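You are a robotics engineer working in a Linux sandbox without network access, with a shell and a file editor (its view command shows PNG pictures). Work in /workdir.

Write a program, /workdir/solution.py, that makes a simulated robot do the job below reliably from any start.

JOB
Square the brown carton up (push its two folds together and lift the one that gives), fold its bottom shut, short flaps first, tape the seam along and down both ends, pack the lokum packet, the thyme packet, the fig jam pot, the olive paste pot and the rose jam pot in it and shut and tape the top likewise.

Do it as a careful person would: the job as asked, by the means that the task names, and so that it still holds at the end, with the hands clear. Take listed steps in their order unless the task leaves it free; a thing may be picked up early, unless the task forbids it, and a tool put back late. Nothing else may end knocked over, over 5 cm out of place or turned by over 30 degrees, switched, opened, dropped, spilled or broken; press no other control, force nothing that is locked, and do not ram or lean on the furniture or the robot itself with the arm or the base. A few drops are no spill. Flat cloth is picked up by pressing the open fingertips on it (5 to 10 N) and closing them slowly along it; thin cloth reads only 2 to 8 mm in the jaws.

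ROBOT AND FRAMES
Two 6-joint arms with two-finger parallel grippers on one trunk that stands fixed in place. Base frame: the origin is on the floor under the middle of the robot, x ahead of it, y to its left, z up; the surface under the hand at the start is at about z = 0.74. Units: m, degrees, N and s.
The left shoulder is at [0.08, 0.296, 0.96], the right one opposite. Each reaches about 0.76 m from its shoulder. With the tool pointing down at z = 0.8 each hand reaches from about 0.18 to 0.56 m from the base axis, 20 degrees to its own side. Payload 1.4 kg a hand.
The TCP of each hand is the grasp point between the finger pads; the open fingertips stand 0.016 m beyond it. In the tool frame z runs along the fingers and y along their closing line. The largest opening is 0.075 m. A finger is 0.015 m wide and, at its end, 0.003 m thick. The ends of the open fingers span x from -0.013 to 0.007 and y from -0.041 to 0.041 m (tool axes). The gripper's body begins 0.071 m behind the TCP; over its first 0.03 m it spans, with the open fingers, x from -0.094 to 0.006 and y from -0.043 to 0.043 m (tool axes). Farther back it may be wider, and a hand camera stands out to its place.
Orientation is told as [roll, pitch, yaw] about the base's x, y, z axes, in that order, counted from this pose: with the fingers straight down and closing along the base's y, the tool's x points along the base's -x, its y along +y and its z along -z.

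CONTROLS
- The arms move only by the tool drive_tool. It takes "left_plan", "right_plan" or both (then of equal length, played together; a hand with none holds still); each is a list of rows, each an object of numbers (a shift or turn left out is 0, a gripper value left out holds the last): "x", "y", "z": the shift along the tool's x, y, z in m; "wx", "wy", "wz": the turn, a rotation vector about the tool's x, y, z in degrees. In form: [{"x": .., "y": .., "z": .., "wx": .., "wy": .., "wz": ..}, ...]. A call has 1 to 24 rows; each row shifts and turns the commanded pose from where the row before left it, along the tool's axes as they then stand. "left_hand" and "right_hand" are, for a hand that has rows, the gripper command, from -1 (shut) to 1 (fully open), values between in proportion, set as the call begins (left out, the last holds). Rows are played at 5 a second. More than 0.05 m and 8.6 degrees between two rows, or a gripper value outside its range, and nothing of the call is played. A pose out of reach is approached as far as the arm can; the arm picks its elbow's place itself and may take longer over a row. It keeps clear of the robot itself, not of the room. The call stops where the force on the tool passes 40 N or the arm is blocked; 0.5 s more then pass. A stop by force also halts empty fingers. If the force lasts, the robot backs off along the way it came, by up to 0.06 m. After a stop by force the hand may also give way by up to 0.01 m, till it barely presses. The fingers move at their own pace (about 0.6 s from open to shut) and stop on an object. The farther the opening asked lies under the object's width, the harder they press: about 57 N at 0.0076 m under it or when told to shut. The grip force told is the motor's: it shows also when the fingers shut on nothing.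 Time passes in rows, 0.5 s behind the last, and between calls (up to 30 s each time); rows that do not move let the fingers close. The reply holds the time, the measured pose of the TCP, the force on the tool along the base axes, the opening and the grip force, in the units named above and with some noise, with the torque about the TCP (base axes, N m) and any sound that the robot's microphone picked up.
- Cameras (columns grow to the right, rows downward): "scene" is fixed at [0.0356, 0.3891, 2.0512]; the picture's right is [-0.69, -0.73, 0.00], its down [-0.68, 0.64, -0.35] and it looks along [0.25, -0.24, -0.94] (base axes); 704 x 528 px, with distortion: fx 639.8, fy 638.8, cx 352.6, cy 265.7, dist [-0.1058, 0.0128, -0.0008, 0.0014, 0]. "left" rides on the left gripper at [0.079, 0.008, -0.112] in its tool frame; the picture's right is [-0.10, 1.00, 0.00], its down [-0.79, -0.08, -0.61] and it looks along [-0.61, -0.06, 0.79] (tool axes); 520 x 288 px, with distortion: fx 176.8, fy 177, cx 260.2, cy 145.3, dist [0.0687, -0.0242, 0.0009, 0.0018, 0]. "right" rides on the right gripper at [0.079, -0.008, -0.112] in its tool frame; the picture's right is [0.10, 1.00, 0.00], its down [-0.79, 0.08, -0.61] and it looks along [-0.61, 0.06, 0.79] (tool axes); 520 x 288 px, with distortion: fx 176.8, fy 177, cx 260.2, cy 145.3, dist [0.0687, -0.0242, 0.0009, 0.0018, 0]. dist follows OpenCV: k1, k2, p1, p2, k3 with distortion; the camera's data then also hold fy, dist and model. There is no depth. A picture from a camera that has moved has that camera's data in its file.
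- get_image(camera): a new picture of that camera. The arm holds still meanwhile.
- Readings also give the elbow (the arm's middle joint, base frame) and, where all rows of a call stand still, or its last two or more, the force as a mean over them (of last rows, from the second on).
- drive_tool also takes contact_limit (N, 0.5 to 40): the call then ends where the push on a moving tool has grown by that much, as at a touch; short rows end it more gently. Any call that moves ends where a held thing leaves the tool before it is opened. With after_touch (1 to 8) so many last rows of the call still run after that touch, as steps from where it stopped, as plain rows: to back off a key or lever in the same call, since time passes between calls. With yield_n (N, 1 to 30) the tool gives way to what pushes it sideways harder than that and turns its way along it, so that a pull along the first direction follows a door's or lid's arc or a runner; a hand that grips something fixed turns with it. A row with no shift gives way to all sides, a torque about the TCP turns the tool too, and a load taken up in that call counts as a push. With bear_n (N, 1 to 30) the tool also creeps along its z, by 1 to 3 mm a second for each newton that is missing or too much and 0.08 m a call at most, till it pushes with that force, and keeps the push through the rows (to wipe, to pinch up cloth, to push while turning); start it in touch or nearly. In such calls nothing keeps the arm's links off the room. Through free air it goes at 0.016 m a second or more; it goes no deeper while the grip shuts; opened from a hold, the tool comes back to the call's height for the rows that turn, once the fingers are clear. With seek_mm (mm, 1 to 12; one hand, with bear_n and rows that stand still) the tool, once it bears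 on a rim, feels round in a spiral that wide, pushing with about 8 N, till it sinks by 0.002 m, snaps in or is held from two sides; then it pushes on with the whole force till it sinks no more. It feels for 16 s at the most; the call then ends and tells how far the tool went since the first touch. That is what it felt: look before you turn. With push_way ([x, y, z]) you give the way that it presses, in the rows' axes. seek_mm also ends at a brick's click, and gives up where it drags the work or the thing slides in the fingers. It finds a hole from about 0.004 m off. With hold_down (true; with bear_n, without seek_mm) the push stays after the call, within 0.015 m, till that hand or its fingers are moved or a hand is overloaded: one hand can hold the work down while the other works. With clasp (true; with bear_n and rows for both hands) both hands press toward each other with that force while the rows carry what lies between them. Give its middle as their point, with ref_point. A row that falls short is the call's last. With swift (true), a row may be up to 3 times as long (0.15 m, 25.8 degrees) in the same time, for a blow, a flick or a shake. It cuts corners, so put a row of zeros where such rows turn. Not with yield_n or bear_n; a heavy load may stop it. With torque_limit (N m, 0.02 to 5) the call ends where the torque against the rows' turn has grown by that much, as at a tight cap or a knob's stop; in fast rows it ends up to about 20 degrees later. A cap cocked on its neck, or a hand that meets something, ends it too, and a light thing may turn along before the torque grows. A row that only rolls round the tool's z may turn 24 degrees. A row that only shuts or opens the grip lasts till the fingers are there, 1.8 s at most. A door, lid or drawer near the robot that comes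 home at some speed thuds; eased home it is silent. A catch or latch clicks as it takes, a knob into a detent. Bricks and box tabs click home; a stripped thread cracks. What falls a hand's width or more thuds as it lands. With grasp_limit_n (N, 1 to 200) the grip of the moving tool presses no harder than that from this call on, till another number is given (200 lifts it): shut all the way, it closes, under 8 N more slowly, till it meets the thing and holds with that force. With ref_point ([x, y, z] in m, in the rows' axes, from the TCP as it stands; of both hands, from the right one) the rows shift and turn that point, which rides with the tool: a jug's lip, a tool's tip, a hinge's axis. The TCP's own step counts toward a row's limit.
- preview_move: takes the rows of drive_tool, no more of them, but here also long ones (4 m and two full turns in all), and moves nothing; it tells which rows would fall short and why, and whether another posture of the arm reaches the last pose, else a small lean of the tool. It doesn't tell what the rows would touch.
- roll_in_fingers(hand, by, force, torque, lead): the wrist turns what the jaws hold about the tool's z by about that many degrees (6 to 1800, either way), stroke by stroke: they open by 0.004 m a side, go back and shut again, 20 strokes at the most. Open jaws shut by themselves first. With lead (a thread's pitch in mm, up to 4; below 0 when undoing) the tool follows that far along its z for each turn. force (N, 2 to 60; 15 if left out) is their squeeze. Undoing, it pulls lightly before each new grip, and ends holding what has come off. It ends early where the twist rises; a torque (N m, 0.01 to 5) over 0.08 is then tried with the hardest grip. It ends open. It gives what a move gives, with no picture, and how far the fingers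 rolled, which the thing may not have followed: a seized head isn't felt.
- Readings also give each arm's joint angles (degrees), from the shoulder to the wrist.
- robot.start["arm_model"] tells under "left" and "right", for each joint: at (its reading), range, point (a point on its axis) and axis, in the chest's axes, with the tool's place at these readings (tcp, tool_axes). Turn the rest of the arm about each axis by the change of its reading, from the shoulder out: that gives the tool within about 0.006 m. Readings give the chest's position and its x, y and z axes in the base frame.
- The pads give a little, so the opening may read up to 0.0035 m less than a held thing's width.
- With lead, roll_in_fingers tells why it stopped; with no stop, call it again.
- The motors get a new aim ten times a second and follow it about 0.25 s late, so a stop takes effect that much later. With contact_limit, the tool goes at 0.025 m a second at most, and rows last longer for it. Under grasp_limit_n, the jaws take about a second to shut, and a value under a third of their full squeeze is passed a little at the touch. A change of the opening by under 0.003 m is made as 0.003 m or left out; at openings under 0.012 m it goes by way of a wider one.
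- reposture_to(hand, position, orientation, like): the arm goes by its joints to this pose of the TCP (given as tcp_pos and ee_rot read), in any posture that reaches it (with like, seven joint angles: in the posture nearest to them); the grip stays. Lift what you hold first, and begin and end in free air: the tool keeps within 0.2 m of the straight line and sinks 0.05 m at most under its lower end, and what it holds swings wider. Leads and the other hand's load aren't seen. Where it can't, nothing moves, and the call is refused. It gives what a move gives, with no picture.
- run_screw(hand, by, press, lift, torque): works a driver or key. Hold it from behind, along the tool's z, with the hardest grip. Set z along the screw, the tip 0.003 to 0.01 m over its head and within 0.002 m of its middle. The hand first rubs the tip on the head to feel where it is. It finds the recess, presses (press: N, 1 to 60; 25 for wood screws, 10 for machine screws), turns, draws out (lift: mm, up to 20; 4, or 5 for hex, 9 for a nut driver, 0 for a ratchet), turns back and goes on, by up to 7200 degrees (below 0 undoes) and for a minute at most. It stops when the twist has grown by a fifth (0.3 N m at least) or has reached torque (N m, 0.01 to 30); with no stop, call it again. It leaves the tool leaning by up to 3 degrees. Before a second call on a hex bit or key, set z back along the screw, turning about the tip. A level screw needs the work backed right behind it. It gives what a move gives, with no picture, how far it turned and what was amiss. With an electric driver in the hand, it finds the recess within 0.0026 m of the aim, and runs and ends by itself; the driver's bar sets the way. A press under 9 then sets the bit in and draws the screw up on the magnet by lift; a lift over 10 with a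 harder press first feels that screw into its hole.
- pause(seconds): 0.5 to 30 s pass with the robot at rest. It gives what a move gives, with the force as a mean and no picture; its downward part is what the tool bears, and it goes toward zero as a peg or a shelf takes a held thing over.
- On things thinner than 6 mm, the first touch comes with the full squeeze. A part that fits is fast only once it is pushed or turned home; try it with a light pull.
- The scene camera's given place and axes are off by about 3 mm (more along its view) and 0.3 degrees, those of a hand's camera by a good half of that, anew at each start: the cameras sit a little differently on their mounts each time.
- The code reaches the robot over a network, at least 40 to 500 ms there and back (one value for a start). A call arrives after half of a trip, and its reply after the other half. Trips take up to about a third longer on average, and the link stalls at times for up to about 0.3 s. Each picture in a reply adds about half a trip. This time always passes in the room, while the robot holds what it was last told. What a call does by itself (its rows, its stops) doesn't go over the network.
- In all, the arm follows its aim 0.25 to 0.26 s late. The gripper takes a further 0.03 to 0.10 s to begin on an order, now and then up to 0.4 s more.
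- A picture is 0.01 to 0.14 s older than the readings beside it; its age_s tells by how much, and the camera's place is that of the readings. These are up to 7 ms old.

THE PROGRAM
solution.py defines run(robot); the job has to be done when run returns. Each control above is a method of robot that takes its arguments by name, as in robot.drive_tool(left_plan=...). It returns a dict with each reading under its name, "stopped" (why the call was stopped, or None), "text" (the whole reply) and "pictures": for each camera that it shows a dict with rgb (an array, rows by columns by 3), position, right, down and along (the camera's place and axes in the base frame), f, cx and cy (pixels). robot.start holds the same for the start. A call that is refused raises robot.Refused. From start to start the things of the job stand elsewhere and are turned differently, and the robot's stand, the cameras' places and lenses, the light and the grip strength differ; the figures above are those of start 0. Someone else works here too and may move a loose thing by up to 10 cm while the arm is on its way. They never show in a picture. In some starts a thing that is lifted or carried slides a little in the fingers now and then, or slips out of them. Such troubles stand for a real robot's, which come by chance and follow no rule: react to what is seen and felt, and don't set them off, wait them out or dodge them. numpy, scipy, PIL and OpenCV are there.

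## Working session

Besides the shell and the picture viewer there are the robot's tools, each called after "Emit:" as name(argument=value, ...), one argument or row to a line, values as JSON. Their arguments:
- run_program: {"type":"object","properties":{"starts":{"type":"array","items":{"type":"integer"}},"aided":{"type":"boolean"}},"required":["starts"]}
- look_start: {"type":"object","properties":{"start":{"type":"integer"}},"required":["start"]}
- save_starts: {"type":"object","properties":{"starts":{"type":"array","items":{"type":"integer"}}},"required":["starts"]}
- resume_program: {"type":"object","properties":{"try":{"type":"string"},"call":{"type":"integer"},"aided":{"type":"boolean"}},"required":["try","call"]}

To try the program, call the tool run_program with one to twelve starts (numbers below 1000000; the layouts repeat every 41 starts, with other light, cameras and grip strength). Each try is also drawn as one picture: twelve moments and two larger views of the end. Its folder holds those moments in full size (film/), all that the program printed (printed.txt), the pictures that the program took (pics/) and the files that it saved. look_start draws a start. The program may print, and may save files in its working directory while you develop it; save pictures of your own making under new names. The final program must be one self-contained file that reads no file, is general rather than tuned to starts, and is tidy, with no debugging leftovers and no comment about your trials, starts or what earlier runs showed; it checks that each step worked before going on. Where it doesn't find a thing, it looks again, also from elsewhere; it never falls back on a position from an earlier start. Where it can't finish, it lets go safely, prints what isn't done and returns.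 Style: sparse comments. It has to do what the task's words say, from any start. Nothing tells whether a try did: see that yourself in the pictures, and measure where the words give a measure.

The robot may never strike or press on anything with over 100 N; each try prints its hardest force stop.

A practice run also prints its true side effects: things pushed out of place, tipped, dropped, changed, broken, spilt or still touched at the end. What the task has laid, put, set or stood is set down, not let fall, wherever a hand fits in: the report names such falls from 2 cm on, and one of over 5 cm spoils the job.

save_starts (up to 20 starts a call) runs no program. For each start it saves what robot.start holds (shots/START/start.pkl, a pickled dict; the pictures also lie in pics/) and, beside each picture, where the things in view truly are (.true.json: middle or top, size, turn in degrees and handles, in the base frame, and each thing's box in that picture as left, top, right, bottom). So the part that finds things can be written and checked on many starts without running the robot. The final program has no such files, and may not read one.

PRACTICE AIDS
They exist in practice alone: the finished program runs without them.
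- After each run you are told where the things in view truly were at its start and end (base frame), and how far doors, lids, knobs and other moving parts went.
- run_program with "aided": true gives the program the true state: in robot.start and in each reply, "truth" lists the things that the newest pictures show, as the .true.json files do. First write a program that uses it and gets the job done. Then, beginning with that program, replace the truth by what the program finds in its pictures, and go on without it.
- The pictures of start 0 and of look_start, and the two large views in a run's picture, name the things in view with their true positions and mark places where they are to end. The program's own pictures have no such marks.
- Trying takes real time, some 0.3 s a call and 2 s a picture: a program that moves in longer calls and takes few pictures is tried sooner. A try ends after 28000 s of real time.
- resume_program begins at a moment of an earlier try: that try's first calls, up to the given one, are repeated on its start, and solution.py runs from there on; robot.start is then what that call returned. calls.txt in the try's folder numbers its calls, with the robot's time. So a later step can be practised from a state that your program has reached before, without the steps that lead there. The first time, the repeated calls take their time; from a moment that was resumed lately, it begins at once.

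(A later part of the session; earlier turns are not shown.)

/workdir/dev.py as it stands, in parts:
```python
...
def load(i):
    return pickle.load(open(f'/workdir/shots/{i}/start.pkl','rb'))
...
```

```bash
cd /workdir && cat core.py plan.py
```

```text
import re
from contextlib import suppress
from functools import lru_cache, partial
from itertools import product

import numpy as np
import cv2
from scipy import ndimage as ndi
from scipy.optimize import minimize
from scipy.spatial.transform import Rotation

X, Y, Z = np.eye(3)
TABLE = 0.74
SIDE = {'left': 1, 'right': -1}


class Trouble(Exception):
    pass


class Slipped(Trouble):
    pass


def V(*a):
    return np.array(a, float)


def unit(v):
    return np.asarray(v, float) / np.linalg.norm(v)


def sind(a):
    return np.sin(np.radians(a))


def cosd(a):
    return np.cos(np.radians(a))


def wrap(a, period=360):
    return (a + period / 2) % period - period / 2


def heading(v):
    return np.degrees(np.arctan2(v[1], v[0]))


def turn(v):
    return cv2.Rodrigues(np.radians(np.asarray(v, float)))[0]


def turn_of(R):
    return Rotation.from_matrix(R).as_rotvec(degrees=True)


def rx(a):
    c, s = cosd(a), sind(a)
    return np.array([[1, 0, 0], [0, c, -s], [0, s, c]])


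def ry(a):
    c, s = cosd(a), sind(a)
    return np.array([[c, 0, s], [0, 1, 0], [-s, 0, c]])


def rz(a):
    c, s = cosd(a), sind(a)
    return np.array([[c, -s, 0], [s, c, 0], [0, 0, 1]])


def axes(z, x=None, y=None):
    z = unit(z)
    if y is None:
        y = np.cross(z, x)
    y = unit(y - z * np.dot(y, z))
    return np.column_stack([np.cross(y, z), y, z])


class Pose:
    def __init__(self, p=(0, 0, 0), R=np.eye(3)):
        self.p, self.R = np.array(p, float), np.array(R, float)

    def __matmul__(self, other):
        if isinstance(other, Pose):
            return Pose(self.p + self.R @ other.p, self.R @ other.R)
        return np.asarray(other, float) @ self.R.T + self.p

    def __add__(self, shift):
        return Pose(self.p + shift, self.R)

    def __sub__(self, shift):
        return Pose(self.p - shift, self.R)

    @property
    def yaw(self):
        return heading(self.R[:, 0])

    def inv(self):
        return Pose(-self.R.T @ self.p, self.R.T)

    def toward(self, other, t):
        return Pose(self.p + t * (other.p - self.p), self.R @ turn(t * turn_of(self.R.T @ other.R)))

    def gap(self, other):
        return np.linalg.norm(self.p - other.p), np.linalg.norm(turn_of(self.R.T @ other.R))


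# ---------------------------------------------------------------- arms

DOWN = np.diag([-1.0, 1.0, -1.0])
TIP = V(-0.003, 0, 0.016)
WRIST_TO_TCP = V(0.044, 0, 0.1664)
UPPER, FORE = 0.264, V(0.245, 0, 0.06)
LOW, HIGH = V(-148, -88, 2, -88, 2, -118), V(173, 118, 175, 88, 178, 118)
STIFFNESS = V(80, 80, 80, 10, 10, 10)
FRICTION = V(0.35, 0.6, 0.45, 0.42, 0.5, 0.42)
WEIGHTS = V(14.4, 9.6, 4.6, 3.9, 7.8)
FLEX, PLAY, LAG = V(0, 0.045, 0.01, 0.27, 0.25, 0.27), V(0, 0, 0, 0.17, 0.13, 0.1), V(0.15, 0.05, 0, 0, 0.05, 0.04)
# Joint offsets, the base's tilt and shift, and the camera's turn and shift on its mount.
ARM_SPREAD = V(0.7, 1, 1, 4, 2, 2, 0.5, 0.5, 0.012, 0.008, 0.008, 0.17, 0.17, 0.17, 0.002, 0.002, 0.002)


def leaning(azimuth, lean):
    """The tool pointing down and, by the lean, toward the azimuth, with the camera underneath."""
    return rz(azimuth) @ ry(-lean) @ DOWN


def tip_at(p, R, tip=TIP):
    return Pose(p - R @ tip, R)


def chain(hand, q):
    """The tool's pose, and each joint's point and axis."""
    s = SIDE[hand]
    A = rz(-s * q[0])
    base = V(0.06, 0.3 * s, 0.96)
    shoulder = base + 0.02 * A[:, 0]
    elbow = shoulder + A @ ry(q[1]) @ V(0, 0, UPPER)
    knuckle = elbow + A @ ry(q[1] + q[2] - 90) @ FORE
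    B = A @ ry(q[1] + q[2] + q[3] - 180)
    wrist = knuckle - 0.074 * B[:, 2]
    R = B @ rx(s * (q[4] - 90)) @ rz(s * q[5]) @ DOWN
    points = np.array([base, shoulder, elbow, knuckle, wrist, wrist])
    spins = np.array([-s * Z, A[:, 1], A[:, 1], A[:, 1], s * B[:, 0], -s * R[:, 2]])
    return Pose(wrist + R @ WRIST_TO_TCP, R), points, spins


def forward(hand, q):
    return chain(hand, q)[0]


def solve(hand, pose):
    """The joint angles for a pose, and the degrees left to the nearest limit."""
    s = SIDE[hand]
    w = pose.p - pose.R @ WRIST_TO_TCP - V(0.06, 0.3 * s, 0.96)
    swing = heading(w)
    M = rz(-swing) @ pose.R @ DOWN
    pitch = np.degrees(np.arctan2(M[0, 2], M[2, 2]))
    lean = -np.degrees(np.arcsin(np.clip(M[1, 2], -1, 1)))
    roll = np.degrees(np.arctan2(M[1, 0], M[1, 1]))
    r = np.hypot(w[0], w[1]) - 0.02 + 0.074 * sind(pitch)
    h = w[2] + 0.074 * cosd(pitch)
    d, fore = np.hypot(r, h), np.linalg.norm(FORE)

    def corner(a, b, c):
        return np.degrees(np.arccos(np.clip((a * a + b * b - c * c) / (2 * a * b), -1, 1)))

    elbow = 180 - corner(UPPER, fore, d) + heading(FORE[[0, 2]])
    shoulder = np.degrees(np.arctan2(r, h)) - corner(UPPER, d, fore)
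    q = V(-s * swing, shoulder, elbow, wrap(pitch + 180 - shoulder - elbow), 90 + s * lean, s * roll)
    return q, min((q - LOW).min(), (HIGH - q).min(), (0.509 - d) * 500)


def torques(hand, q, force, at=TIP):
    pose, points, spins = chain(hand, q)
    return np.cross(spins, pose @ at - points) @ force


def own_weight(hand, q):
    pose, points, spins = chain(hand, q)
    centres = np.vstack([(points[1:4] + points[2:5]) / 2, points[4], pose @ V(-0.04, 0, -0.09)])
    levers = centres[:, None] - points
    return WEIGHTS @ (np.tri(5, 6, 1) * (spins[:, 1] * levers[..., 0] - spins[:, 0] * levers[..., 1]))


class Aim:
    """A true pose of the tool, with the force that its point `at` is to exert."""

    def __init__(self, pose, force=(0, 0, 0), at=TIP):
        self.pose, self.force, self.at = pose, np.array(force, float), at


class Arm:
    astray, carries = False, 0

    def __init__(self, hand):
        self.hand = hand
        self.errors = np.zeros(len(ARM_SPREAD))
        self.foot = V(0.06, 0.3 * SIDE[hand], 0.96)
        self.base = Pose()
        self.q = self.load = None
        self.lag = np.zeros(6)
        self.aim = Aim(Pose())

    def calibrate(self, errors):
        self.errors = errors
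        self.base = Pose(self.foot + errors[8:11], turn([*errors[6:8], 0])) @ Pose(-self.foot)

    def read(self, reply):
        rot = Rotation.from_euler('xyz', reply[self.hand + '_ee_rot'], degrees=True).as_matrix()
        self.said = Pose(reply[self.hand + '_tcp_pos'], rot @ DOWN)
        q = np.delete(np.array(reply[self.hand + '_joint angles'], float), 2)
        if self.q is not None:
            self.lag = np.clip(self.lag + q - self.q, -LAG, LAG)
        self.q = q
        self.width = reply[self.hand + '_gripper_width']
        self.felt = np.array(reply[self.hand + '_ft_force'])
        self.grips = self.width > 0.001 and reply[self.hand + '_grip_force'] > 3

    def solve(self, pose):
        return solve(self.hand, self.base.inv() @ pose)[0]

    def forward(self, q):
        return self.base @ forward(self.hand, q)

    def effort(self, q, aim):
        """The joints' torques for the aim's force and for what the hand holds."""
        torque = torques(self.hand, q, aim.force, aim.at)
        return torque + torques(self.hand, q, self.load[0] * Z, self.load[1]) if self.load else torque

    def give(self, q, effort):
        """How far the links stand off the motors under load."""
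        torque = own_weight(self.hand, q) - effort
        return FLEX * torque + PLAY * np.tanh(torque / 0.1)

    @property
    def joints(self):
        return self.q + self.errors[:6] - self.lag + self.give(self.q, self.effort(self.q, self.aim))

    @property
    def pose(self):
        return self.forward(self.joints)

    @property
    def tip(self):
        return self.pose @ TIP

    def rebase(self):
        """Takes the present pose as the aim."""
        self.aim = Aim(Pose())
        self.aim = Aim(self.pose)
        self.wanted = self.q.copy()

    def restart(self):
        self.rebase()
        self.sent, self.astray = self.said, False
        self.drag, self.trim = np.zeros((2, 6))

    def lack(self, along=1):
        """The force that the hand still lacks to be at its aim."""
        pose, points, spins = chain(self.hand, self.joints)
        J = np.cross(spins, pose @ self.aim.at - points)
        miss = self.aim.pose @ self.aim.at - self.pose @ self.aim.at
        return np.linalg.solve(J.T @ (J / STIFFNESS[:, None]) + 3e-4 * np.eye(3), miss * along)

    def command(self, aim, wanted, drag):
        """The motors' pose for an aim: offsets, friction and give are allowed for."""
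        true = self.solve(aim.pose)
        effort = self.effort(true, aim)
        q = true - self.errors[:6] - self.give(true, effort)
        drag = np.clip(drag + 2 * (q - wanted), -FRICTION, FRICTION)
        motors = np.clip(q + drag + self.trim + np.degrees(effort / STIFFNESS), LOW + 0.5, HIGH - 0.5)
        motors[2] = max(motors[2], 31)
        return forward(self.hand, motors), q, drag

    def room(self, pose):
        """Degrees left to the nearest limit."""
        q, room = solve(self.hand, self.base.inv() @ pose)
        q = q - self.errors[:6]
        return min(room + 3, (q - LOW).min(), (HIGH - q).min(), (q[2] - 31) / 2)


def row(a, b):
    step = a.inv() @ b
    return dict(zip(('x', 'y', 'z', 'wx', 'wy', 'wz'), map(float, np.r_[step.p, turn_of(step.R)])))


class Rig:
    def __init__(self, robot):
        self.robot = robot
        self.arms = {hand: Arm(hand) for hand in SIDE}
        self.left, self.right = self.arms['left'], self.arms['right']
        self.take(robot.start)
        for arm in self.arms.values():
            arm.restart()

    def take(self, reply):
        self.reply = reply
        for arm in self.arms.values():
            arm.read(reply)

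    def between(self, hand, a, b, t, joints):
        if joints:
            arm = self.arms[hand]
            pose = arm.forward((1 - t) * arm.solve(a.pose) + t * arm.solve(b.pose))
        else:
            pose = a.pose.toward(b.pose, t)
        return Aim(pose, a.force + t * (b.force - a.force), b.at if b.force.any() else a.at)

    def move(self, left=None, right=None, speed=0.15, spin=35, joints=False, wait=0, grip=None, **options):
        """Takes the hands through their aims, both in step. False if the robot stopped short."""
        ways = {hand: [a if isinstance(a, Aim) else Aim(a) for a in (way if isinstance(way, list) else [way])]
                for hand, way in (('left', left), ('right', right)) if way is not None}
        state = {hand: (self.arms[hand].aim, self.arms[hand].sent, self.arms[hand].wanted, self.arms[hand].drag)
                 for hand in ways}
        steps = []
        for k in range(len(next(iter(ways.values())))):
            count = 1
            for hand, way in ways.items():
                shift, angle = state[hand][0].pose.gap(way[k].pose)
                push = np.linalg.norm(state[hand][0].force - way[k].force)
                count = max(count, int(np.ceil(max(5 * shift / speed, 5 * angle / spin, push / 3) - 1e-6)))
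            for _ in range(12):
                now, part = state, []
                for i in range(1, count + 1):
                    new = {}
                    for hand, way in ways.items():
                        aim = self.between(hand, state[hand][0], way[k], i / count, joints)
                        new[hand] = (aim,) + self.arms[hand].command(aim, *now[hand][2:])
                    part.append(({hand: row(now[hand][1], new[hand][1]) for hand in ways}, new))
                    worst = max(max(now[hand][1].gap(new[hand][1]) / V(0.048, 8.4)) for hand in ways)
                    now = new
                    if worst > 1:
                        break
                else:
                    break
                count = int(count * 1.3) + 1
            else:
                raise Trouble('the arm has no way there')
            steps += part
            state = now
        steps += [({hand: {'x': 0.0} for hand in ways}, state)] * wait
        size = int(np.ceil(len(steps) / np.ceil(len(steps) / 24)))
        for first in range(0, len(steps), size):
            part = steps[first:first + size]
            call = {hand + '_plan': [rows[hand] for rows, _ in part] for hand in ways}
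            call.update({hand + '_hand': float(np.clip(width / 0.0375 - 1, -1, 1)) for hand, width in (grip or {}).items()})
            self.take(self.robot.drive_tool(**call, **options))
            if self.reply['stopped']:
                for hand in ways:
                    self.arms[hand].restart()
                if 'left the tool' in self.reply['stopped']:
                    raise Slipped('what the hand held has slipped out')
                return False
            short = re.findall(r'(left|right) hand out of reach\D*(\d+).*?short by ([\d.]+) m and ([\d.]+)', self.reply['text'])
            for hand in ways:
                arm = self.arms[hand]
                for _, played in part[:int(short[0][1])] if short else part:
                    before = arm.sent
                    arm.aim, arm.sent, arm.wanted, arm.drag = played[hand]
                for name, _, shift, angle in short:
                    if name == hand:
                        length, turned = arm.sent.gap(before)
                        arm.sent = arm.sent.toward(before, min(1, (float(shift) + 0.003 * float(angle)) / (length + 0.003 * turned + 1e-9)))
                        arm.astray = True
            if any(self.arms[hand].width < 0.5 * self.arms[hand].carries for hand in ways):
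                raise Slipped('what the hand held has slipped out')
            if short:
                return False
        return True

    def anchor(self, hand):
        """In free air: makes the motors' aim known again after a row fell short."""
        arm = self.arms[hand]
        pose = arm.said
        rot = Rotation.from_matrix(pose.R @ DOWN).as_euler('xyz', degrees=True)
        try:
            self.take(self.robot.reposture_to(hand=hand, position=pose.p.tolist(), orientation=rot.tolist(),
                                              like=np.insert(arm.q, 2, 0).tolist()))
        except self.robot.Refused:
            return
        arm.restart()
        arm.sent = pose

    def jaws(self, hand, width, force=None):
        options = {} if force is None else {'grasp_limit_n': force}
        self.move(**{hand: self.arms[hand].aim}, wait=3 if force is None else 6, grip={hand: width}, **options)
        return self.arms[hand].width

    def settle(self, *hands):
        """In free air: takes out what is left of the joints' error."""
        for hand in hands:
            arm = self.arms[hand]
            error = arm.wanted - arm.q
            far = np.abs(error) > 0.15
            same = np.sign(error) == np.sign(arm.drag)
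            arm.trim = np.clip(arm.trim + np.where(far & same, error, 0.5 * error * far), -1.5, 1.5)
            arm.drag = np.where(far, np.sign(error) * FRICTION, arm.drag)
        self.move(**{hand: self.arms[hand].aim for hand in hands}, wait=1)
from carton import *

# ---------------------------------------------------------------- keeping clear

TRUNK = [(Pose((0.04, 0, 0.875)), V(0.112, 0.42, 0.011)), (Pose((-0.04, 0, 1.2)), V(0.04, 0.04, 0.35))]
TOP = (Pose((0.7, 0, TABLE - 0.5)), V(0.56, 1, 0.5))
FINGER = np.array([[-0.003, 0.002, 0.009, 0.008], [-0.008, 0.004, -0.008, 0.014], [-0.014, 0.007, -0.028, 0.02],
                   [-0.008, 0.014, -0.058, 0.018], [-0.04, 0.013, -0.052, 0.02], [-0.072, 0.013, -0.064, 0.02]])
PALM = np.array([[-0.015, 0.025, -0.085, 0.022], [-0.015, -0.025, -0.085, 0.022], [-0.072, 0.025, -0.085, 0.022],
                 [-0.072, -0.025, -0.085, 0.022], [-0.044, 0, -0.115, 0.036], [-0.044, 0, -0.1664, 0.04],
                 [0.085, 0, -0.118, 0.022], [0.035, 0, -0.115, 0.018]])
LINKS = np.array([[1 - t, t, 0, 0] for t in (0.33, 0.67, 1)] + [[0, 1 - t, t, 0] for t in (0.2, 0.4, 0.6, 0.8, 1)]
                 + [[0, 0, 0.5, 0.5]])
FINGERTIPS = [0, 1, 6, 7]


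def hand_balls(width):
    finger = FINGER + V(0, width / 2, 0, 0)
    return np.vstack([finger, finger * V(1, -1, 1, 1), PALM])


def placed(pose, balls):
    return np.column_stack([pose @ balls[:, :3], balls[:, 3]])


def arm_balls(arm, q, balls):
    pose, points, spins = chain(arm.hand, q)
    links = np.column_stack([LINKS @ points[1:5], np.full(len(LINKS), 0.043)])
    motor = np.append(points[4] + 0.055 * SIDE[arm.hand] * spins[4], 0.036)
    return placed(arm.base, np.vstack([placed(pose, balls), links, motor]))


def box_balls(pose, half, size=0.035):
    counts = np.ceil(half / size).astype(int)
    grid = np.meshgrid(*[((np.arange(n) + 0.5) / n * 2 - 1) * h for n, h in zip(counts, half)])
    centres = pose @ np.column_stack([part.ravel() for part in grid])
    return np.column_stack([centres, np.full(len(centres), 0.85 * np.linalg.norm(half / counts))])


class Space:
    def __init__(self, boxes, balls=None):
        self.p = np.array([pose.p for pose, _ in boxes])
        self.R = np.array([pose.R for pose, _ in boxes])
        self.half = np.array([half for _, half in boxes])
        self.balls = balls

    def clearance(self, balls):
        """For each ball, its distance to the nearest thing."""
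        over = np.abs(np.einsum('nbi,bij->nbj', balls[:, None, :3] - self.p, self.R)) - self.half
        gap = (np.linalg.norm(np.maximum(over, 0), axis=2) + np.minimum(over.max(2), 0)).min(1)
        if self.balls is not None:
            apart = np.linalg.norm(balls[:, None, :3] - self.balls[:, :3], axis=2) - self.balls[:, 3]
            gap = np.minimum(gap, apart.min(1))
        return gap - balls[:, 3]


def find_way(arm, start, goal, space, balls, margin=0.02):
    """Joint angles to pass through between two postures."""
    def gaps(q):
        body = arm_balls(arm, q, balls)
        shoulder = np.linalg.norm(body[:len(balls), :3] - arm.foot, axis=1) - balls[:, 3] - 0.06
        return np.append(space.clearance(body), shoulder.min())

    def span(a, b):
        return np.linalg.norm((a - b) * weight)

    def clear(q):
        need = margin
        for end, gap in zip((start, goal), ends):
            need = np.minimum(need, gap - 0.003 + 0.001 * span(q, end))
        return (gaps(q) >= need).all()

    def free(a, b):
        steps = np.linspace(a, b, int(span(a, b) / 2.5) + 2)
        return all(clear(q) for q in np.vstack([steps[2::4], steps[::4], steps[1::2]]))

    weight, ends = V(1, 1, 0.8, 0.5, 0.5, 0.3), [gaps(start), gaps(goal)]
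    if free(start, goal):
        return [goal]
    rng = np.random.default_rng(0)
    low, high = LOW + 6 + V(0, 0, 34, 0, 0, 0), HIGH - 6
    trees = [[[start]], [[goal]]]
    for attempt in range(1500):
        mine, other = trees[attempt % 2], trees[1 - attempt % 2]
        aim = np.clip(start + rng.random() * (goal - start) + rng.normal(0, 10 + attempt / 30, 6) / weight, low, high)
        base = min(mine, key=lambda way: span(way[-1], aim))
        q = base[-1] + (aim - base[-1]) * min(1, 25 / span(base[-1], aim))
        if not clear(q) or not free(base[-1], q):
            continue
        mine.append(base + [q])
        meet = min(other, key=lambda way: span(way[-1], q))
        if free(q, meet[-1]):
            way = mine[-1] + meet[::-1]
            way = way[::-1] if attempt % 2 else way
            short = []
            while len(way) > 1:
                way = way[next(k for k in range(len(way) - 1, 0, -1) if k == 1 or free(way[0], way[k])):]
                short.append(way[0])
            return short
    raise Trouble(f'the {arm.hand} arm finds no free way')
```

```bash
cd /workdir && cat devjob.py harness.py carton.py build.py lq.sh pn.py
```

```text
from harness import *
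import carton_old as O, inspect
def who(): return '/'.join(f.function for f in inspect.stack(0)[::-1] if f.filename.endswith(('steps.py','table.py')) and f.function[0]!='<')
def true_carton(job,pred,fresh=None):
    T={k[13:]:t for k,t in job.robot.truth.items() if k.startswith('brown carton') and (fresh is None or t['n']>=fresh)}
    c=job.old; pts={}
    for k,t in T.items():
        w=k.split()
        if not w: pts['front']=t['centre']
        elif w[-1]=='wall': pts[w[0]]=t['centre']; c.angle=180-t['now'] if w[0]=='back' else t['now']
        elif w[-1]=='flap': pts[w[0],w[1]]=t['centre']; c.flaps[w[0],w[1]]=t['now']
    if len(pts)<3: return None
    P=O.Carton(Pose(),c.angle,c.flaps).plates(); A=np.array([P[k][0].p for k in pts]); B=np.array(list(pts.values()))
    R=Rotation.align_vectors(B-B.mean(0),A-A.mean(0))[0].as_matrix(); c.pose=Pose(B.mean(0)-R@A.mean(0),R); s=R[2,1]
    job.tilt=np.degrees(np.arccos(min(1,abs(s if abs(s)>.7 else R[2,2])))); job.high=c.pose.p[2]
    if abs(s)<.7 and abs(R[2,0])>.7:
        job.tilt=np.degrees(np.arccos(abs(R[2,0]))); return Carton('tipped',[*c.pose.p[:2],pred.place[2]+wrap(heading(R[:,1])-90-pred.place[2],180),c.angle,90,90,90,90])
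    if abs(s)<.7: return Carton('lying',[*c.pose.p[:2],pred.place[2]+wrap(heading(R[:,1])-pred.place[2]),c.angle,0,0,0,0])
    end='top' if s>0 else 'bottom'
    new=Carton('sealed' if s>0 else 'open',[*c.pose.p[:2],pred.place[2]+wrap(heading(R[:,0])+90-pred.place[2],180),180-c.angle if s>0 else c.angle,0,0,0,0])
    P=c.plates(); return new.but(**{w:c.flaps[min(O.WALLS,key=lambda o:np.linalg.norm((P[o][0].p-new.hinge(w).p)[:2])),end] for w in WALLS})
def cs(c): return '-' if c is None else f"{c.stance[0]}{xyw(c.place)} {c.angle:.0f}"+('' if c.stance=='lying' else ' '+','.join(f'{a:.0f}' for a in c.flaps.values()))
def true_place(job,name):
    t=job.robot.truth.get({'tray':'cream gift tray','tape gun':'red tape gun'}.get(name,name))
    return t and 'centre' in t and (V(*t['centre'][:2],t['yaw']),t['n'])
_choose=Worker.choose
def choose(s,hand,options,aims,width=0,space=None,**k):
    r=_choose(s,hand,options,aims,width,space,**k)
    if r is None and inspect.stack(0)[1].function=='approach':
        space=space or s.space(skip=['carton']); o=max(options,key=lambda o:s.margin(hand,aims(o),width,space)); out=[]
        for a in aims(o):
            c=space.clearance(s.balls(hand,pose_of(a),width)); c[FINGERTIPS]=9; out.append((round(s.arms[hand].room(pose_of(a))),mm(c.min()),int(c.argmin())))
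        w=min(aims(o),key=lambda a:s.arms[hand].room(pose_of(a))); msg=f'choose {o} {out} {s.arms[hand].solve(pose_of(w)).round()}'; log(msg)
        if isinstance(s,Dry): print('  ',msg)
    return r
def cmd_gap(s):
    B={h:arm_balls(Arm(h),solve(h,a.sent)[0],hand_balls(a.width)) for h,a in s.arms.items()}
    L,R=B['left'],B['right']; d=np.linalg.norm(L[:,None,:3]-R[:,:3],axis=2)-L[:,None,3]-R[:,3]
    return (mm(d.min()),*map(int,np.unravel_index(d.argmin(),d.shape)))
Worker.choose=choose
class Dev(Job):
    crutch=False
    def __init__(s,robot):
        super().__init__(robot); s.old=O.Carton(Pose())
    def see(s,*cameras,loose=()):
        pred=s.carton; n0=s.robot.n+1; views=s.views(*cameras); true=true_carton(s,pred,n0)
        found=find_carton(views,[pred,*s.or_else],loose); SEES.append(dict(ns=[v.n for v in views],pred=(pred.stance,pred.state),true=true and (true.stance,true.state),loose=loose,who=who(),or_else=[(c.stance,c.state) for c in s.or_else]))
        if found is None:
            log('see BAD none',who().split('/')[-1],cs(true),'pred',cs(pred))
            if not (s.crutch and true): raise Trouble('the carton is not as expected')
        s.carton,s.or_else=found or true,[]
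        if true is None: return log('see',who().split('/')[-1],cs(s.carton),'no truth')
        d=s.carton.state-true.state; bad=np.hypot(*d[:2])>.012 or (abs(d[2:])*(np.minimum(s.carton.state,true.state)[2:]<V(999,999,999,78,999,78))>V(4,7,11,14,11,14)).any() or true.stance!=s.carton.stance
        log('see',who().split('/')[-1],cs(true),'err',mm(d[:2]),d[2:4].round(),'BAD '+cs(s.carton) if bad else '',f'tilt {s.tilt:.0f}' if s.tilt>3 else '')
        if bad and s.crutch:
            s.carton=true
    def look_over(s,*a):
        super().look_over(*a); log('over',cs(s.carton),'true',cs(true_carton(s,s.carton,s.robot.n-1)))
    spy=('run_tape',)
    def move(s,hand,*aims,**k):
        r=super().move(hand,*aims,**k); f=inspect.stack(0)[1]
        if f.function in s.spy: s.views('scene'); log('spy',f.lineno,hand,cs(true_carton(s,s.carton,s.robot.n)),'tip',mm(s.carton.frame.inv()@s.arms[hand].tip))
        return r
    def recover(s):
        super().recover(); log('recovered')
    def approach(s,hand,options,*a,**k):
        r=super().approach(hand,options,*a,**k)
        if len(options)>1: log('opt',who().split('/')[-1],np.round(r,2).tolist())
        return r
    def locate(s,name,hand,*a,**k):
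        super().locate(name,hand,*a,**k); t=true_place(s,name)
        if t:
            d=s.places[name]-t[0]; d[2]=0 if 'pot' in name else wrap(d[2],360 if 'gun' in name else 180); bad=np.hypot(*d[:2])>.015 or abs(d[2])>8
            log('loc',name[:5],xyw(t[0]),'err',xyw(d),'BAD' if bad else '','' if t[1]>=s.robot.n-1 else 'old')
            if bad and s.crutch and t[1]>=s.robot.n-1: s.places[name]=t[0]
        else: log('loc',name[:5],xyw(s.places[name]))
    def follow(s,speed=.04,drag=0,**ways):
        if not (len(s.held['right']) and 'right' in ways): return super().follow(speed,drag,**ways)
        for a in ways['right']:
            super().follow(speed,drag,right=[a]); F=s.carton.frame.inv()
            log('roll',mm(F@a.pose@a.at)[1:],mm(F@s.right.pose@a.at),mm(F.R@s.bias['right'])[1:],(F.R@s.right.aim.force).round(1)[1:],s.rig.reply['text'].count('rip')-s.rig.reply['text'].count('grip'))
    def note(s,*w):
        if w[0]=='sweep':
            F=s.carton.frame.inv()
            return log('swp',w[1],*[f"{h[0]}{mm(F.R@(s.arms[h].tip-a.pose@TIP))}{(F.R@s.arms[h].aim.force).round().astype(int).tolist()}".replace(' ','') for h,a in w[2].items()],'gap',cmd_gap(s))
        if w[0]=='trouble':
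            s.views('scene','left','right'); finish()
            return log('RETRY',w[1],'/'.join(f'{f.name}:{f.lineno}' for f in traceback.extract_tb(w[1].__traceback__)[1:]),s.carton and cs(true_carton(s,s.carton,s.robot.n-2)),[(k,mm(t['centre']),t.get('yaw'),t.get('tilt')) for k,t in s.robot.truth.items() if k.endswith(tuple(v[0] for v in s.taken.values())) and 'centre' in t])
        if w[0]=='chosen': return log(*w)
        if w[0]=='tips':
            F=s.carton.frame.inv(); s.views('scene'); c=true_carton(s,s.carton,s.robot.n)
            return log('tips',w[1],*[f"{h[0]}{mm(F@a.pose@a.aim.at)}{(F.R@a.felt).round(1).tolist()}".replace(' ','') for h,a in s.arms.items()],cs(c)[:18],round(s.tilt),mm(s.high-TABLE))
        w=[round(1000*float(x),1) if isinstance(x,float) else x for x in w]
        if w[0] in('put','left'):
            s.views('left'); t=s.robot.truth.get(w[1]); w+=[mm(s.carton.frame.inv()@t['centre']),t.get('tilt'),'tip',mm(s.carton.frame.inv()@s.left.pose@HOLD)] if t and 'centre' in t else []
        elif w[0].startswith('gun'):
            s.views('scene','right'); t=s.robot.truth.get('red tape gun'); F=s.carton.frame.inv(); G=s.right.pose@TAPING_GRIP.inv()
            w+=['roller',mm(F@G@ROLLER),'off',t and mm(F.R@(t['centre']-G.p)),cs(true_carton(s,s.carton,s.robot.n-1))]
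        elif w[0] in('crease','hanging'):
            s.views('scene'); w+=[cs(true_carton(s,s.carton,s.robot.n)),round(s.tilt)]
        log('note',*w)
class Dry(Job):
    def __init__(s,robot):
        super().__init__(robot)
        for a in s.arms.values(): a.calibrate(np.r_[0,.5,0,3,0,-1,np.zeros(2),.008,np.zeros(8)]); a.restart()
    def see(s,*a,**k): pass
    def locate(s,*a,**k): pass
    def look_over(s,*a,**k): s.or_else=[]
    def pin(s): super().pin(); return True
STEPS=['look_round','clear_tray','square_up','fold_bottom_shorts','fold_longs','tape','turn_over','pack','fold_top_shorts','fold_longs','tape','put_back']
def play(robot,last=11,cls=Dev):
    resume,first=None,0
    if robot.start['time']>1:
        def gap(f):
            j=pickle.load(open(f,'rb'))[0]
            return max(abs(j.arms[h].q-np.delete(robot.start[h+'_joint angles'],2)).max() for h in SIDE)
        f=min(sorted(glob.glob('/workdir/runs/0[5-9]*/state_[0-9]*.pkl')+glob.glob('/workdir/runs/[1-9]*/state_[0-9]*.pkl'))[::-1][:150],key=gap); assert gap(f)<1.5,(f,gap(f))
        k=f.split('state_')[1][:-4]; resume,first=(f.split('/')[-2],k),int(k)+1
    job=begin(robot,cls,resume); job.or_else=[]; job.taken={}; job.lost={}
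    if resume: job.plan_spots()
    job.robot.job=job
    if resume: VIEWS[:]=[None]*40
    def go():
        for k in range(first,last+1):
            job.do(getattr(job,STEPS[k]))
            if k==0:
                for sh,v in zip(SHOTS,VIEWS): sh['pose']=v.pose
                VIEWS[:]=[None]*40; v=None
                log('front',mm(job.front),'rear',mm(job.rear),'flat',xyw(job.carton.place),cs(true_carton(job,job.carton)))
            if cls is Dev: checkpoint(job,k)
            finish()
    guarded(go)
import sys, resource, pickle, glob, time, traceback, re, os
from steps import *
np.set_printoptions(precision=3,suppress=True,linewidth=200)
class Tap:
    """counts calls, logs stops and sounds, keeps the truth"""
    def __init__(s,r): s.r=r; s.n=0; s.start=r.start; s.Refused=r.Refused; s.truth={}; s.t=0; s.note(r.start)
    def note(s,out):
        s.t=out.get('time',s.t)
        for t in out.get('truth',[]): s.truth[t['name']]=dict(t,n=s.n)
    def __getattr__(s,k):
        if k.startswith('__'): raise AttributeError(k)
        f=getattr(s.r,k)
        def g(**a):
            try: out=f(**a)
            except s.Refused as e: log('REFUSED',k,str(e)[:200]); raise
            s.n+=1; s.note(out)
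            if s.__dict__.get('job') and k=='drive_tool':
                for h in s.job.taken: log('  w',h[0],out[h+'_gripper_width'],out[h+'_grip_force'],mm(out[h+'_tcp_pos']),len(a.get(h+'_plan',[])))
            if out.get('stopped'): log('  STOP',out['stopped'][:130])
            ex=[l for l in out.get('text','').split('\n') if l and not l.startswith(('time','left_','right_','chest','left joints','right joints','truth','stopped','stops so','picture','scene','left:','right:'))]
            if ex and k!='get_image': log('  TXT',' | '.join(ex)[:200],*([sys.modules['devjob'].cmd_gap(s.job)] if 'other arm' in ex[0] and s.__dict__.get('job') else []))
            return out
        return g
TAP=[None]
def log(*a):
    with open('log.txt','a') as f: print(f'#{TAP[0].n}',*a,file=f)
def mm(v): return np.round(np.asarray(v)*1000).astype(int).tolist()
def xyw(x): return None if x is None else '(%.0f %.0f %.1f)'%tuple(np.asarray(x)*V(1000,1000,1))
SHOTS=[]; SEES=[]; VIEWS=[]
_view=Eyes.view
def view(self,camera,picture=None):
    v=_view(self,camera,picture); tap=TAP[0]
    if tap:
        if len(VIEWS)<40: VIEWS.append(v)
        v.n=tap.n; SHOTS.append(dict(n=tap.n,camera=camera,pose=v.pose,joints=v.joints,wood=dict(self.wood),f=v.f,centre=v.centre,lens=v.lens,
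            balls=np.vstack([arm_balls(a,a.joints,hand_balls(a.width)) for a in self.rig.arms.values()]),truth={k:t for k,t in tap.truth.items() if t['n']==tap.n}))
    return v
Eyes.view=view
def load_views(run,ns=None):
    d=sorted(glob.glob(f'/workdir/runs/{run}*'))[0]; out=[]
    S=pickle.load(open(d+'/shots.pkl','rb')); F=sorted(glob.glob(d+'/pics/*.png'),key=lambda f:int(os.path.basename(f).split('_')[0]))[-len(S):]
    for s,f in zip(S,F):
        assert s['camera'] in f,(s['n'],f)
        if ns is not None and s['n'] not in ns: continue
        rgb=cv2.imread(f)[...,::-1].copy()
        v=View(s['camera'],dict(rgb=rgb,f=s['f'][0],fy=s['f'][1],cx=s['centre'][0],cy=s['centre'][1],dist=s['lens']),s['pose'],s['balls'],s['wood']); v.joints,v.n,v.truth=s['joints'],s['n'],s['truth']; out.append(v)
    return out
def checkpoint(job,name):
    tap=job.robot; job.robot=job.rig.robot=None; reply,job.rig.reply=job.rig.reply,None; lk,job.lookouts=job.lookouts,None
    pickle.dump((job,tap.n,tap.truth),open(f'state_{name}.pkl','wb')); job.robot=job.rig.robot=tap; job.rig.reply=reply; job.lookouts=lk
    log(f'== {name} t={tap.t:.0f} cpu={time.process_time():.0f} real={time.time()-T0:.0f} rss={resource.getrusage(0).ru_maxrss//1024}')
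def restore(run,name):
    return pickle.load(open(sorted(glob.glob(f'/workdir/runs/{run}*'))[0]+f'/state_{name}.pkl','rb'))
T0=time.time()
def begin(robot,cls,resume=None):
    tap=TAP[0]=Tap(robot)
    if not resume: return cls(tap)
    job,tap.n,tap.truth=restore(*resume); job.__class__=cls; job.robot=job.rig.robot=tap; job.rig.reply=robot.start
    job.lookouts={hand:lookouts(hand,job.eyes.mounts[hand]) for hand in SIDE}
    return job
def finish(): pickle.dump(SHOTS,open('shots.pkl','wb')); pickle.dump(SEES,open('sees.pkl','wb'))
def guarded(f):
    try: f()
    except Exception as e: log('EXC',traceback.format_exc()[-900:]); print('EXC',repr(e)[:100])
    finish()
from core import *

# ---------------------------------------------------------------- the carton

LONG, WIDE, WALL, CARD, FLAP, SLOT = 0.2, 0.14, 0.102, 0.0035, 0.071, 0.003
WALLS = ('front', 'far', 'back', 'near')


def on_table(x, y, yaw):
    return Pose((x, y, TABLE), rz(yaw))


def place_of(pose):
    return V(*pose.p[:2], pose.yaw)


class Carton:
    """Lying on its front wall, standing on its open lower flaps, tipped from there onto its far wall, or standing on its sealed bottom.

    Standing, its x runs from the front wall to the back wall and its y from the far wall to the near wall.
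    Its state is its place, the angle between its walls, and how far each upper flap is folded in.
    """

    def __init__(self, stance, state):
        self.stance, self.state = stance, np.array(state, float)
        self.place, self.angle = self.state[:3], self.state[3]
        self.flaps = dict(zip(WALLS, self.state[4:]))
        self.frame = on_table(*self.place)
        if stance == 'lying':
            self.pose = self.frame @ Pose((0, 0, CARD + WIDE * sind(self.angle) / 2), ry(-90))
        elif stance == 'tipped':
            self.pose = self.frame @ Pose((0, 0, CARD + LONG / 2), rx(90) @ rz(90 - self.angle))
        else:
            self.pose = self.frame + (WALL / 2 + (FLAP if stance == 'open' else 0.0015)) * Z
        self.rim = self.pose.p[2] + WALL / 2 - TABLE

    def but(self, place=None, angle=None, keep=None, **flaps):
        """The same with some changes; the wall to keep stays where it is."""
        place, angle = self.place if place is None else place, self.angle if angle is None else angle
        new = Carton(self.stance, [*place, angle, *{**self.flaps, **flaps}.values()])
        return new.but(new.place + (self.hinge(keep).p - new.hinge(keep).p) * V(1, 1, 0)) if keep else new

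    def hinge(self, wall, end=1):
        """The crease of a wall's upper flap: x inward, y along it, z along the wall."""
        slant = V(sind(self.angle), -cosd(self.angle), 0)
        middle, inward = {'front': (-WIDE / 2 * slant, 0), 'far': (-LONG / 2 * Y, self.angle),
                          'back': (WIDE / 2 * slant, 180), 'near': (LONG / 2 * Y, self.angle + 180)}[wall]
        return self.pose @ Pose(middle + end * (WALL / 2 - 0.004 * (wall in ('far', 'near'))) * Z, rz(inward))

    def plates(self):
        """Each wall with its upper and its lower flap, as poses and half sizes."""
        boxes = []
        for wall, length in zip(WALLS, (LONG, WIDE, LONG, WIDE)):
            upper, lower = self.hinge(wall), self.hinge(wall, -1)
            height, flap = np.linalg.norm(upper.p - lower.p), V(CARD / 2, length / 2 - SLOT, FLAP / 2)
            boxes += [(lower @ Pose((-CARD / 2, 0, height / 2)), V(CARD / 2, length / 2, height / 2)),
                      (upper @ Pose(R=ry(self.flaps[wall])) @ Pose((-CARD / 2, 0, FLAP / 2)), flap),
                      (lower @ Pose(R=ry(-90 * (self.stance == 'sealed'))) @ Pose((-CARD / 2, 0, -FLAP / 2)), flap)]
        return boxes
"""python build.py [out]: joins the modules into one file"""
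import re,sys
out=[]
for m in 'core carton plan sight eyes room work table steps'.split():
    s=open(f'/workdir/{m}.py').read()
    s=re.sub(r'^from \w+ import \*\n+','',s)
    s=re.sub(r'\n    def note\(self, \*words\):\n        pass\n','',s)
    s=re.sub(r'^ *(self\.note\(|hs = |hs\.append).*\n','',s,flags=re.M)
    out.append(s.strip('\n'))
head='"""Squares a flat carton up, tapes its bottom, packs five goods in it and tapes its top."""\n'
s=head+'\n\n\n'.join(out)+'\n'
assert 'note' not in s
open(sys.argv[1] if len(sys.argv)>1 else '/workdir/solution.py','w').write(s); compile(s,'s','exec'); print(len(s.split('\n')),'lines')
#!/bin/bash
# lq.sh run [tail]: only what went wrong, then the last lines
for d in runs/$1*; do echo "--- $d $(grep -E '==' $d/log.txt | awk '{printf "%s:%s ",$3,substr($1,2)}') $(grep -E '==' $d/log.txt | tail -1 | cut -d' ' -f4-)"
grep -E 'BAD|STOP|REFUSED|TXT|choose|RETRY' $d/log.txt | grep -v -E 'heard: (rip|snap)(, (rip|snap))*$' | sed 's/err \[/[/; s/  */ /g' | cut -c1-${W:-130} | head -${N:-12}
if grep -q -E 'EXC|GAVE' $d/log.txt; then echo ...; grep -v -e '^    ' -e Traceback -e '^$' -e ' roll ' -e '  w ' -e 'harness.py' -e 'devjob.py' -e 'heard: rip$' $d/log.txt | tail -${2:-8} | sed 's/err \[/[/; s/  */ /g; s/ File "\/workdir\// /; s/", line / /' | cut -c1-${W:-130}; fi; done
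# pn.py run cols width n1 n2:crop ... : pictures by CALL number
import sys,glob,os,pickle,cv2,numpy as np
sys.path.insert(0,'/workdir'); import harness
from dev import save,sheet
d=sorted(glob.glob(f'/workdir/runs/{sys.argv[1]}*'))[0]; S=pickle.load(open(d+'/shots.pkl','rb')); F=sorted(glob.glob(d+'/pics/*.png'),key=lambda f:int(os.path.basename(f).split('_')[0]))[-len(S):]
ims=[]
for a in sys.argv[4:]:
    n,_,c=a.partition(':')
    if n[0]=='f': f=sorted(glob.glob(f'{d}/film/{n[1:]}*.png'))[0]; cam='scene'
    else: k=min(range(len(S)),key=lambda k:abs(S[k]['n']-int(n))); f=F[k]; cam=S[k]['camera']; n=str(S[k]['n'])+cam[0]
    im=cv2.imread(f)[...,::-1]
    if cam!='scene': im=im[::-1,::-1]
    if c=='c': c='330,130,570,330' if cam=='scene' else '100,60,420,288'
    if c: x0,y0,x1,y1=map(int,c.split(',')); im=im[y0:y1,x0:x1]
    k=float(sys.argv[3])/im.shape[1]; im=cv2.resize(np.ascontiguousarray(im),None,fx=k,fy=k,interpolation=cv2.INTER_CUBIC if k>1 else cv2.INTER_AREA)
    im=(255*(im/255.)**.75).astype(np.uint8); cv2.putText(im,n,(4,14),0,.5,(0,255,255),1); ims.append(im)
save('/workdir/v/a.png',sheet(ims,int(sys.argv[2])))
```

```bash
cd /workdir && grep -l -E 'left the tool|slipped' runs/*/log.txt | while read f; do echo "--- $f"; grep -n -B5 -A3 -E 'left the tool' $f | cut -c1-230 | head -24; done | head -120; ls runs/077_start3; cat runs/077_start3/report* 2>/dev/null | head
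```

```text
--- runs/072_start13/log.txt
7-#61 loc olive (519 150 -75.0) err (1 -2 0.0)  
8-#61 loc rose  (540 73 -75.0) err (3 -5 0.0)  
9-#61 front 222 rear 602 flat (425 -323 -26.3) l(420 -318 -26.1) 2
10-#61 == 0 t=121 cpu=19 real=125
11-#64 loc tray (486 126 -75.0) err (8 -8 -1.0)  
12:#72   STOP stopped in row 3 (left hand): the held thing left the tool; the commanded pose is now the measured one
13-#83 loc tray (490 125 -71.0) err (4 -7 -1.0)  
14-#86 loc tray (490 125 -71.0) err (12 -7 3.0)  
15-#104 loc tray (482 185 -4.0) err (8 -7 0.0)  
--- runs/075_start0/log.txt
183-#562 swp -40 l[1,-5,1][-1,3,-2] r[-4,0,0][2,-3,-5] gap 114
184-#563 swp -55 l[0,-2,0][-1,3,-3] r[-3,-1,-2][2,-2,-6] gap 123
185-#564 swp -70 l[-1,0,-2][-1,3,-4] r[-3,0,-3][2,-1,-7] gap 126
186-#569 see splay s(361 -44 42.3) 93 -2,-41,1,-38 err [3, -2] [-0. -1.]  
187-#573 loc thyme (493 327 56.0) err (5 -1 0.0)  
188:#580   STOP stopped in row 4 (left hand): the held thing left the tool; the commanded pose is now the measured one
189-#583 RETRY what the hand held has slipped out pack:564/pack_good:540/lift:94/move:49/move:354 s(361 -44 42.2) 93 -2,-41,1,-38 [('thyme packet', [498, 338, 761], 55.0, 0)]
190-#593 recovered s(364 -45 42.1) 93 1,-42,1,-40 true s(361 -44 42.2) 93 -2,-41,1,-38
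191-#597 loc thyme (498 338 55.0) err (3 0 0.0)  
--
257-#837 see bend_long s(412 -90 41.4) 92 29,87,53,88 err [0, 1] [0. 0.]  
258-#841 note crease front s(419 -87 42.6) 92 78,89,87,90 3
259-#847 see bend_long s(417 -89 41.9) 92 45,88,53,88 err [2, 0] [-0.  0.]  
260-#847 == 9 t=1444 cpu=97 real=2095 rss=655
261-#850 loc tape  (422 -458 40.0) err (-2 -0 0.5)  
262:#860   STOP stopped in row 7 (right hand): the held thing left the tool; the commanded pose is now the measured one
263-#863 RETRY what the hand held has slipped out tape:403/take_gun:313/lift:94/move:49/move:354 s(417 -89 41.9) 92 45,88,53,88 [('red tape gun', [425, -477, 769], 40.0, 0)]
264-#873 recovered s(419 -89 41.8) 93 45,88,52,88 true s(417 -89 41.9) 92 45,88,53,88
265-#876 loc tape  (425 -477 40.0) err (-3 3 1.0)  
--
316-#961   TXT heard: snap
317-#970 see tape s(418 -90 41.6) 92 90,90,90,90 err [2, -1] [ 0. -0.] BAD s(420 -90 41.7) 91 43,88,41,88 
318-#973 RETRY the tape does not lie right tape:412 s(418 -90 41.4) 92 90,90,90,90 []
319-#983 recovered s(420 -90 41.9) 92 43,29,40,88 true s(418 -90 41.7) 92 90,90,90,90
--- runs/075_start14/log.txt
316-#927 see drag s(418 -79 44.9) 92 90,90,90,90 err [4, 0] [-0.  1.]  
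317-#939 see drag s(415 -209 35.6) 92 90,90,90,90 err [6, -1] [-0.  3.]  
318-#942 see drag s(415 -209 35.6) 92 90,90,90,90 err [5, 1] [-0.  1.]  
319-#954 see drag s(420 -228 33.9) 92 90,90,90,90 err [5, 0] [-0.  1.]  
320-#958 loc tray (508 219 161.0) err (5 -2 0.8)  
321:#964   STOP stopped in row 3 (left hand): the held thing left the tool; the commanded pose is now the measured one
322-#968 loc tray (505 198 152.0) err (3 -3 1.3)  
323-#971 loc tray (505 198 152.0) err (3 -2 1.5)  
324:#976   STOP stopped in row 3 (left hand): the held thing left the tool; the commanded pose is now the measured one
325-#980 loc tray (506 158 139.0) err (4 -3 0.5)  
326-#983 loc tray (506 158 139.0) err (5 -1 1.0)  
327-#993 loc tray (506 158 139.0) err (4 -1 1.1)  
328-#996 loc tray (506 158 139.0) err (4 -1 1.1)  
329:#1003   STOP stopped in row 2 (left hand): the held thing left the tool; the commanded pose is now the measured one
330-#1007 loc tray (518 95 117.0) err (5 1 0.4)  
331-#1010 RETRY the tray does not get to its place put_back:597/slide_tray:167/slide:134 s(420 -228 33.9) 92 90,90,90,90 []
332-#1022 recovered s(427 -230 34.0) 92 90,90,90,90 true s(420 -228 33.9) 92 90,90,90,90
333-#1026 see drag s(420 -228 33.9) 92 90,90,90,90 err [5, 1] [-0.  1.]  
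334-#1038 see drag s(427 -254 33.1) 92 90,90,90,90 err [4, 0] [-0.  1.]  
335-#1042 loc tray (518 95 117.0) err (5 1 0.5)  
336-#1051 loc tray (517 95 117.0) err (4 1 0.6)  
337-#1054 loc tray (517 95 117.0) err (4 0 0.8)  
338:#1058   STOP stopped in row 1 (left hand): the held thing left the tool; the commanded pose is now the measured one
339-#1062 loc tray (516 94 116.0) err (4 0 -0.1)  
--- runs/076_start2/log.txt
320-#617 note put lokum packet [-26, 46, 31] 16 tip [-29, 30, 34]
321-#620 note left lokum packet [-28, 48, 22] 0 tip [3, -31, 211]
322-#623 loc fig j (541 314 -62.0) err (-3 6 0.0)  
323-#623 opt pack_good [-87.95, 15.0]
324-#629   w l 0.0255 0.1 [545, 316, 848] 4
325:#629   STOP stopped in row 4 (left hand): the held thing left the tool; the commanded pose is now the measured one
326-#632 RETRY what the hand held has slipped out pack:598/pack_good:574/lift:102/move:50/move:354 s(370 -49 41.2) 93 -1,-39,1,-39 [('fig jam pot', [536, 314, 765], -63.0, 0)]
327-#644 loc fig j (536 314 -63.0) err (-6 4 0.0)  
328-#645 recovered s(364 -47 41.3) 93 -4,-38,4,-38 true s(370 -49 41.2) 93 -1,-39,1,-39
329-#649 loc fig j (536 314 -63.0) err (-6 4 0.0)  
330-#649 opt pack_good [-87.81, 15.0]
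331-#656   w l 0.0167 0.0 [535, 315, 843] 4
332:#656   STOP stopped in row 4 (left hand): the held thing left the tool; the commanded pose is now the measured one
333-#659 RETRY what the hand held has slipped out pack:598/pack_good:574/lift:102/move:50/move:354 s(370 -49 41.2) 93 -1,-39,1,-39 [('fig jam pot', [528, 314, 765], -65.0, 0)]
334-#671 loc fig j (528 314 -65.0) err (-6 2 0.0)  
335-#672 recovered s(364 -47 41.3) 93 -4,-38,4,-39 true s(370 -49 41.2) 93 -1,-39,1,-39
--- runs/077_start15/log.txt
220-#509 note left thyme packet [31, 65, 24] 0 tip [-2, -30, 215]
221-#512 loc lokum (463 227 -26.0) err (-2 -1 1.0)  
222-#512 opt pack_good [0, 15]
223-#518   w l 0.0432 0.1 [470, 222, 828] 4
224-#519   w l 0.0166 0.0 [472, 214, 836] 14
225:#519   STOP stopped in row 1 (left hand): the held thing left the tool; the commanded pose is now the measured one
226-#522 RETRY what the hand held has slipped out pack:612/pack_good:589/travel:92/move:61/move:50/move:354 s(366 -48 41.1) 93 -1,-38,1,-37 [('lokum packet', [470, 224, 759], -32.0, 0)]
227-#531 over s(367 -53 41.4) 93 -3,-35,4,-36 true s(366 -48 41.2) 93 -1,-38,1,-37
228-#534 loc lokum (470 224 -32.0) err (-3 -4 -1.0)  
--- runs/077_start3/log.txt
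245-#575 note left lokum packet [-29, 59, 22] 0 tip [1, -28, 210]
246-#578 loc fig j (596 173 160.0) err (-8 2 0.0)  
247-#578 opt pack_good [-28.26, 25.0]
248-#583   w l 0.0438 15.0 [589, 169, 847] 4
249-#584   w l 0.0157 0.0 [541, 40, 971] 16
250:#584   STOP stopped in row 5 (left hand): the held thing left the tool; the commanded pose is now the measured one
251-#587 RETRY what the hand held has slipped out pack:612/pack_good:589/travel:92/move:61/move:50/move:354 s(382 -27 41.6) 93 -1,-40,1,-37 [('fig jam pot', [502, 2, 761], 120.0, 180)]
252-#596 over s(377 -27 41.7) 92 -2,-40,2,-36 true s(382 -27 41.6) 93 -1,-40,1,-37
253-#599 loc fig j (502 2 120.0) err (-121 -2 0.0) BAD 
calls.txt
film
film.png
log.txt
pics
printed.txt
sees.pkl
shots.pkl
solution.py
state_0.pkl
state_1.pkl
state_2.pkl
state_3.pkl
state_4.pkl
state_5.pkl
state_6.pkl
```

```bash
cd /workdir && for d in runs/07[4-7]_*; do echo "$d $(grep -c '  w l' $d/log.txt) $(grep -E '==' $d/log.txt | tail -1)"; done; sed -n 575,590p runs/077_start3/calls.txt | cut -c1-250
```

```text
runs/074_start0 0 #281 == 4 t=678 cpu=102 real=1601
runs/074_start13 0 #236 == 3 t=503 cpu=54 real=905
runs/074_start14 0 #357 == 4 t=665 cpu=118 real=1512
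runs/074_start2 0 #313 == 4 t=784 cpu=102 real=1643
runs/074_start3 0 #310 == 4 t=648 cpu=113 real=1471
runs/074_start5 0 #294 == 4 t=640 cpu=107 real=1531
runs/074_start6 0 #201 == 3 t=462 cpu=50 real=851
runs/074_start8 0 #82 == 1 t=134 cpu=20 real=170
runs/075_start0 0 #1163 == 11 t=1930 cpu=126 real=2877 rss=657
runs/075_start14 0 #1086 == 11 t=1880 cpu=102 real=2630 rss=652
runs/075_start2 0 #760 == 6 t=1421 cpu=82 real=2056 rss=641
runs/075_start6 0 #1307 == 11 t=2465 cpu=117 real=3862 rss=639
runs/075_start8 0 #716 == 8 t=1113 cpu=69 real=1649 rss=632
runs/076_start17 38 #869 == 11 t=1334 cpu=86 real=2250 rss=494
runs/076_start2 30 #1106 == 11 t=2044 cpu=118 real=3197 rss=502
runs/076_start21 0 
runs/076_start3 0 #564 == 6 t=1077 cpu=71 real=1831 rss=498
runs/076_start8 28 #704 == 9 t=1116 cpu=77 real=1917 rss=493
runs/076_start9 0 #312 == 4 t=638 cpu=46 real=1050 rss=501
runs/077_start11 30 #850 == 11 t=1332 cpu=85 real=2017 rss=489
runs/077_start12 0 #292 == 4 t=512 cpu=41 real=771 rss=492
runs/077_start15 31 #869 == 11 t=1458 cpu=89 real=2238 rss=480
runs/077_start21 29 #820 == 11 t=1296 cpu=81 real=1966 rss=494
runs/077_start3 15 #494 == 6 t=922 cpu=62 real=1335 rss=498
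runs/077_start5 29 #863 == 11 t=1370 cpu=88 real=2125 rss=498
runs/077_start8 28 #960 == 11 t=1452 cpu=92 real=2289 rss=496
runs/077_start9 37 #893 == 11 t=1709 cpu=93 real=2576 rss=501
575 1072.2 s get_image
576 1076.0 s drive_tool
577 1076.4 s get_image
578 1077.0 s get_image
579 1078.5 s drive_tool
580 1079.8 s drive_tool
581 1081.9 s drive_tool
582 1086.0 s drive_tool
583 1087.6 s drive_tool
584 1090.5 s drive_tool
585 1090.9 s get_image
586 1091.5 s get_image
587 1092.0 s get_image
588 1093.5 s drive_tool
589 1095.4 s drive_tool
590 1096.7 s drive_tool
```

```bash
cd /workdir && python - <<'E'
import sys; sys.path.insert(0,'/workdir')
import pickle
S=pickle.load(open('runs/077_start3/shots.pkl','rb'))
print([(s['n'],s['camera'][0]) for s in S if s['n']>490])
E
python pn.py 077_start3 3 520 578:100,20,420,220 585:380,110,560,250 586 595:380,110,560,250 596 599
```

```text
[(491, 's'), (492, 's'), (493, 'l'), (494, 'r'), (498, 's'), (499, 'l'), (500, 'r'), (511, 's'), (512, 'l'), (514, 's'), (515, 'l'), (517, 's'), (518, 'r'), (527, 's'), (528, 'l'), (529, 'r'), (533, 's'), (534, 'l'), (536, 's'), (537, 'l'), (546, 's'), (547, 'l'), (552, 'l'), (555, 'l'), (557, 's'), (558, 'l'), (565, 's'), (566, 'l'), (572, 'l'), (575, 'l'), (577, 's'), (578, 'l'), (585, 's'), (586, 'l'), (587, 'r'), (595, 's'), (596, 'l'), (598, 's'), (599, 'l'), (603, 's'), (604, 'l'), (605, 'r'), (616, 's'), (617, 'l'), (619, 's'), (620, 'l'), (621, 'r'), (630, 's'), (631, 'l'), (634, 's'), (635, 'l'), (636, 'r'), (644, 's'), (645, 'l'), (648, 's'), (649, 'l'), (650, 'r')]
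```

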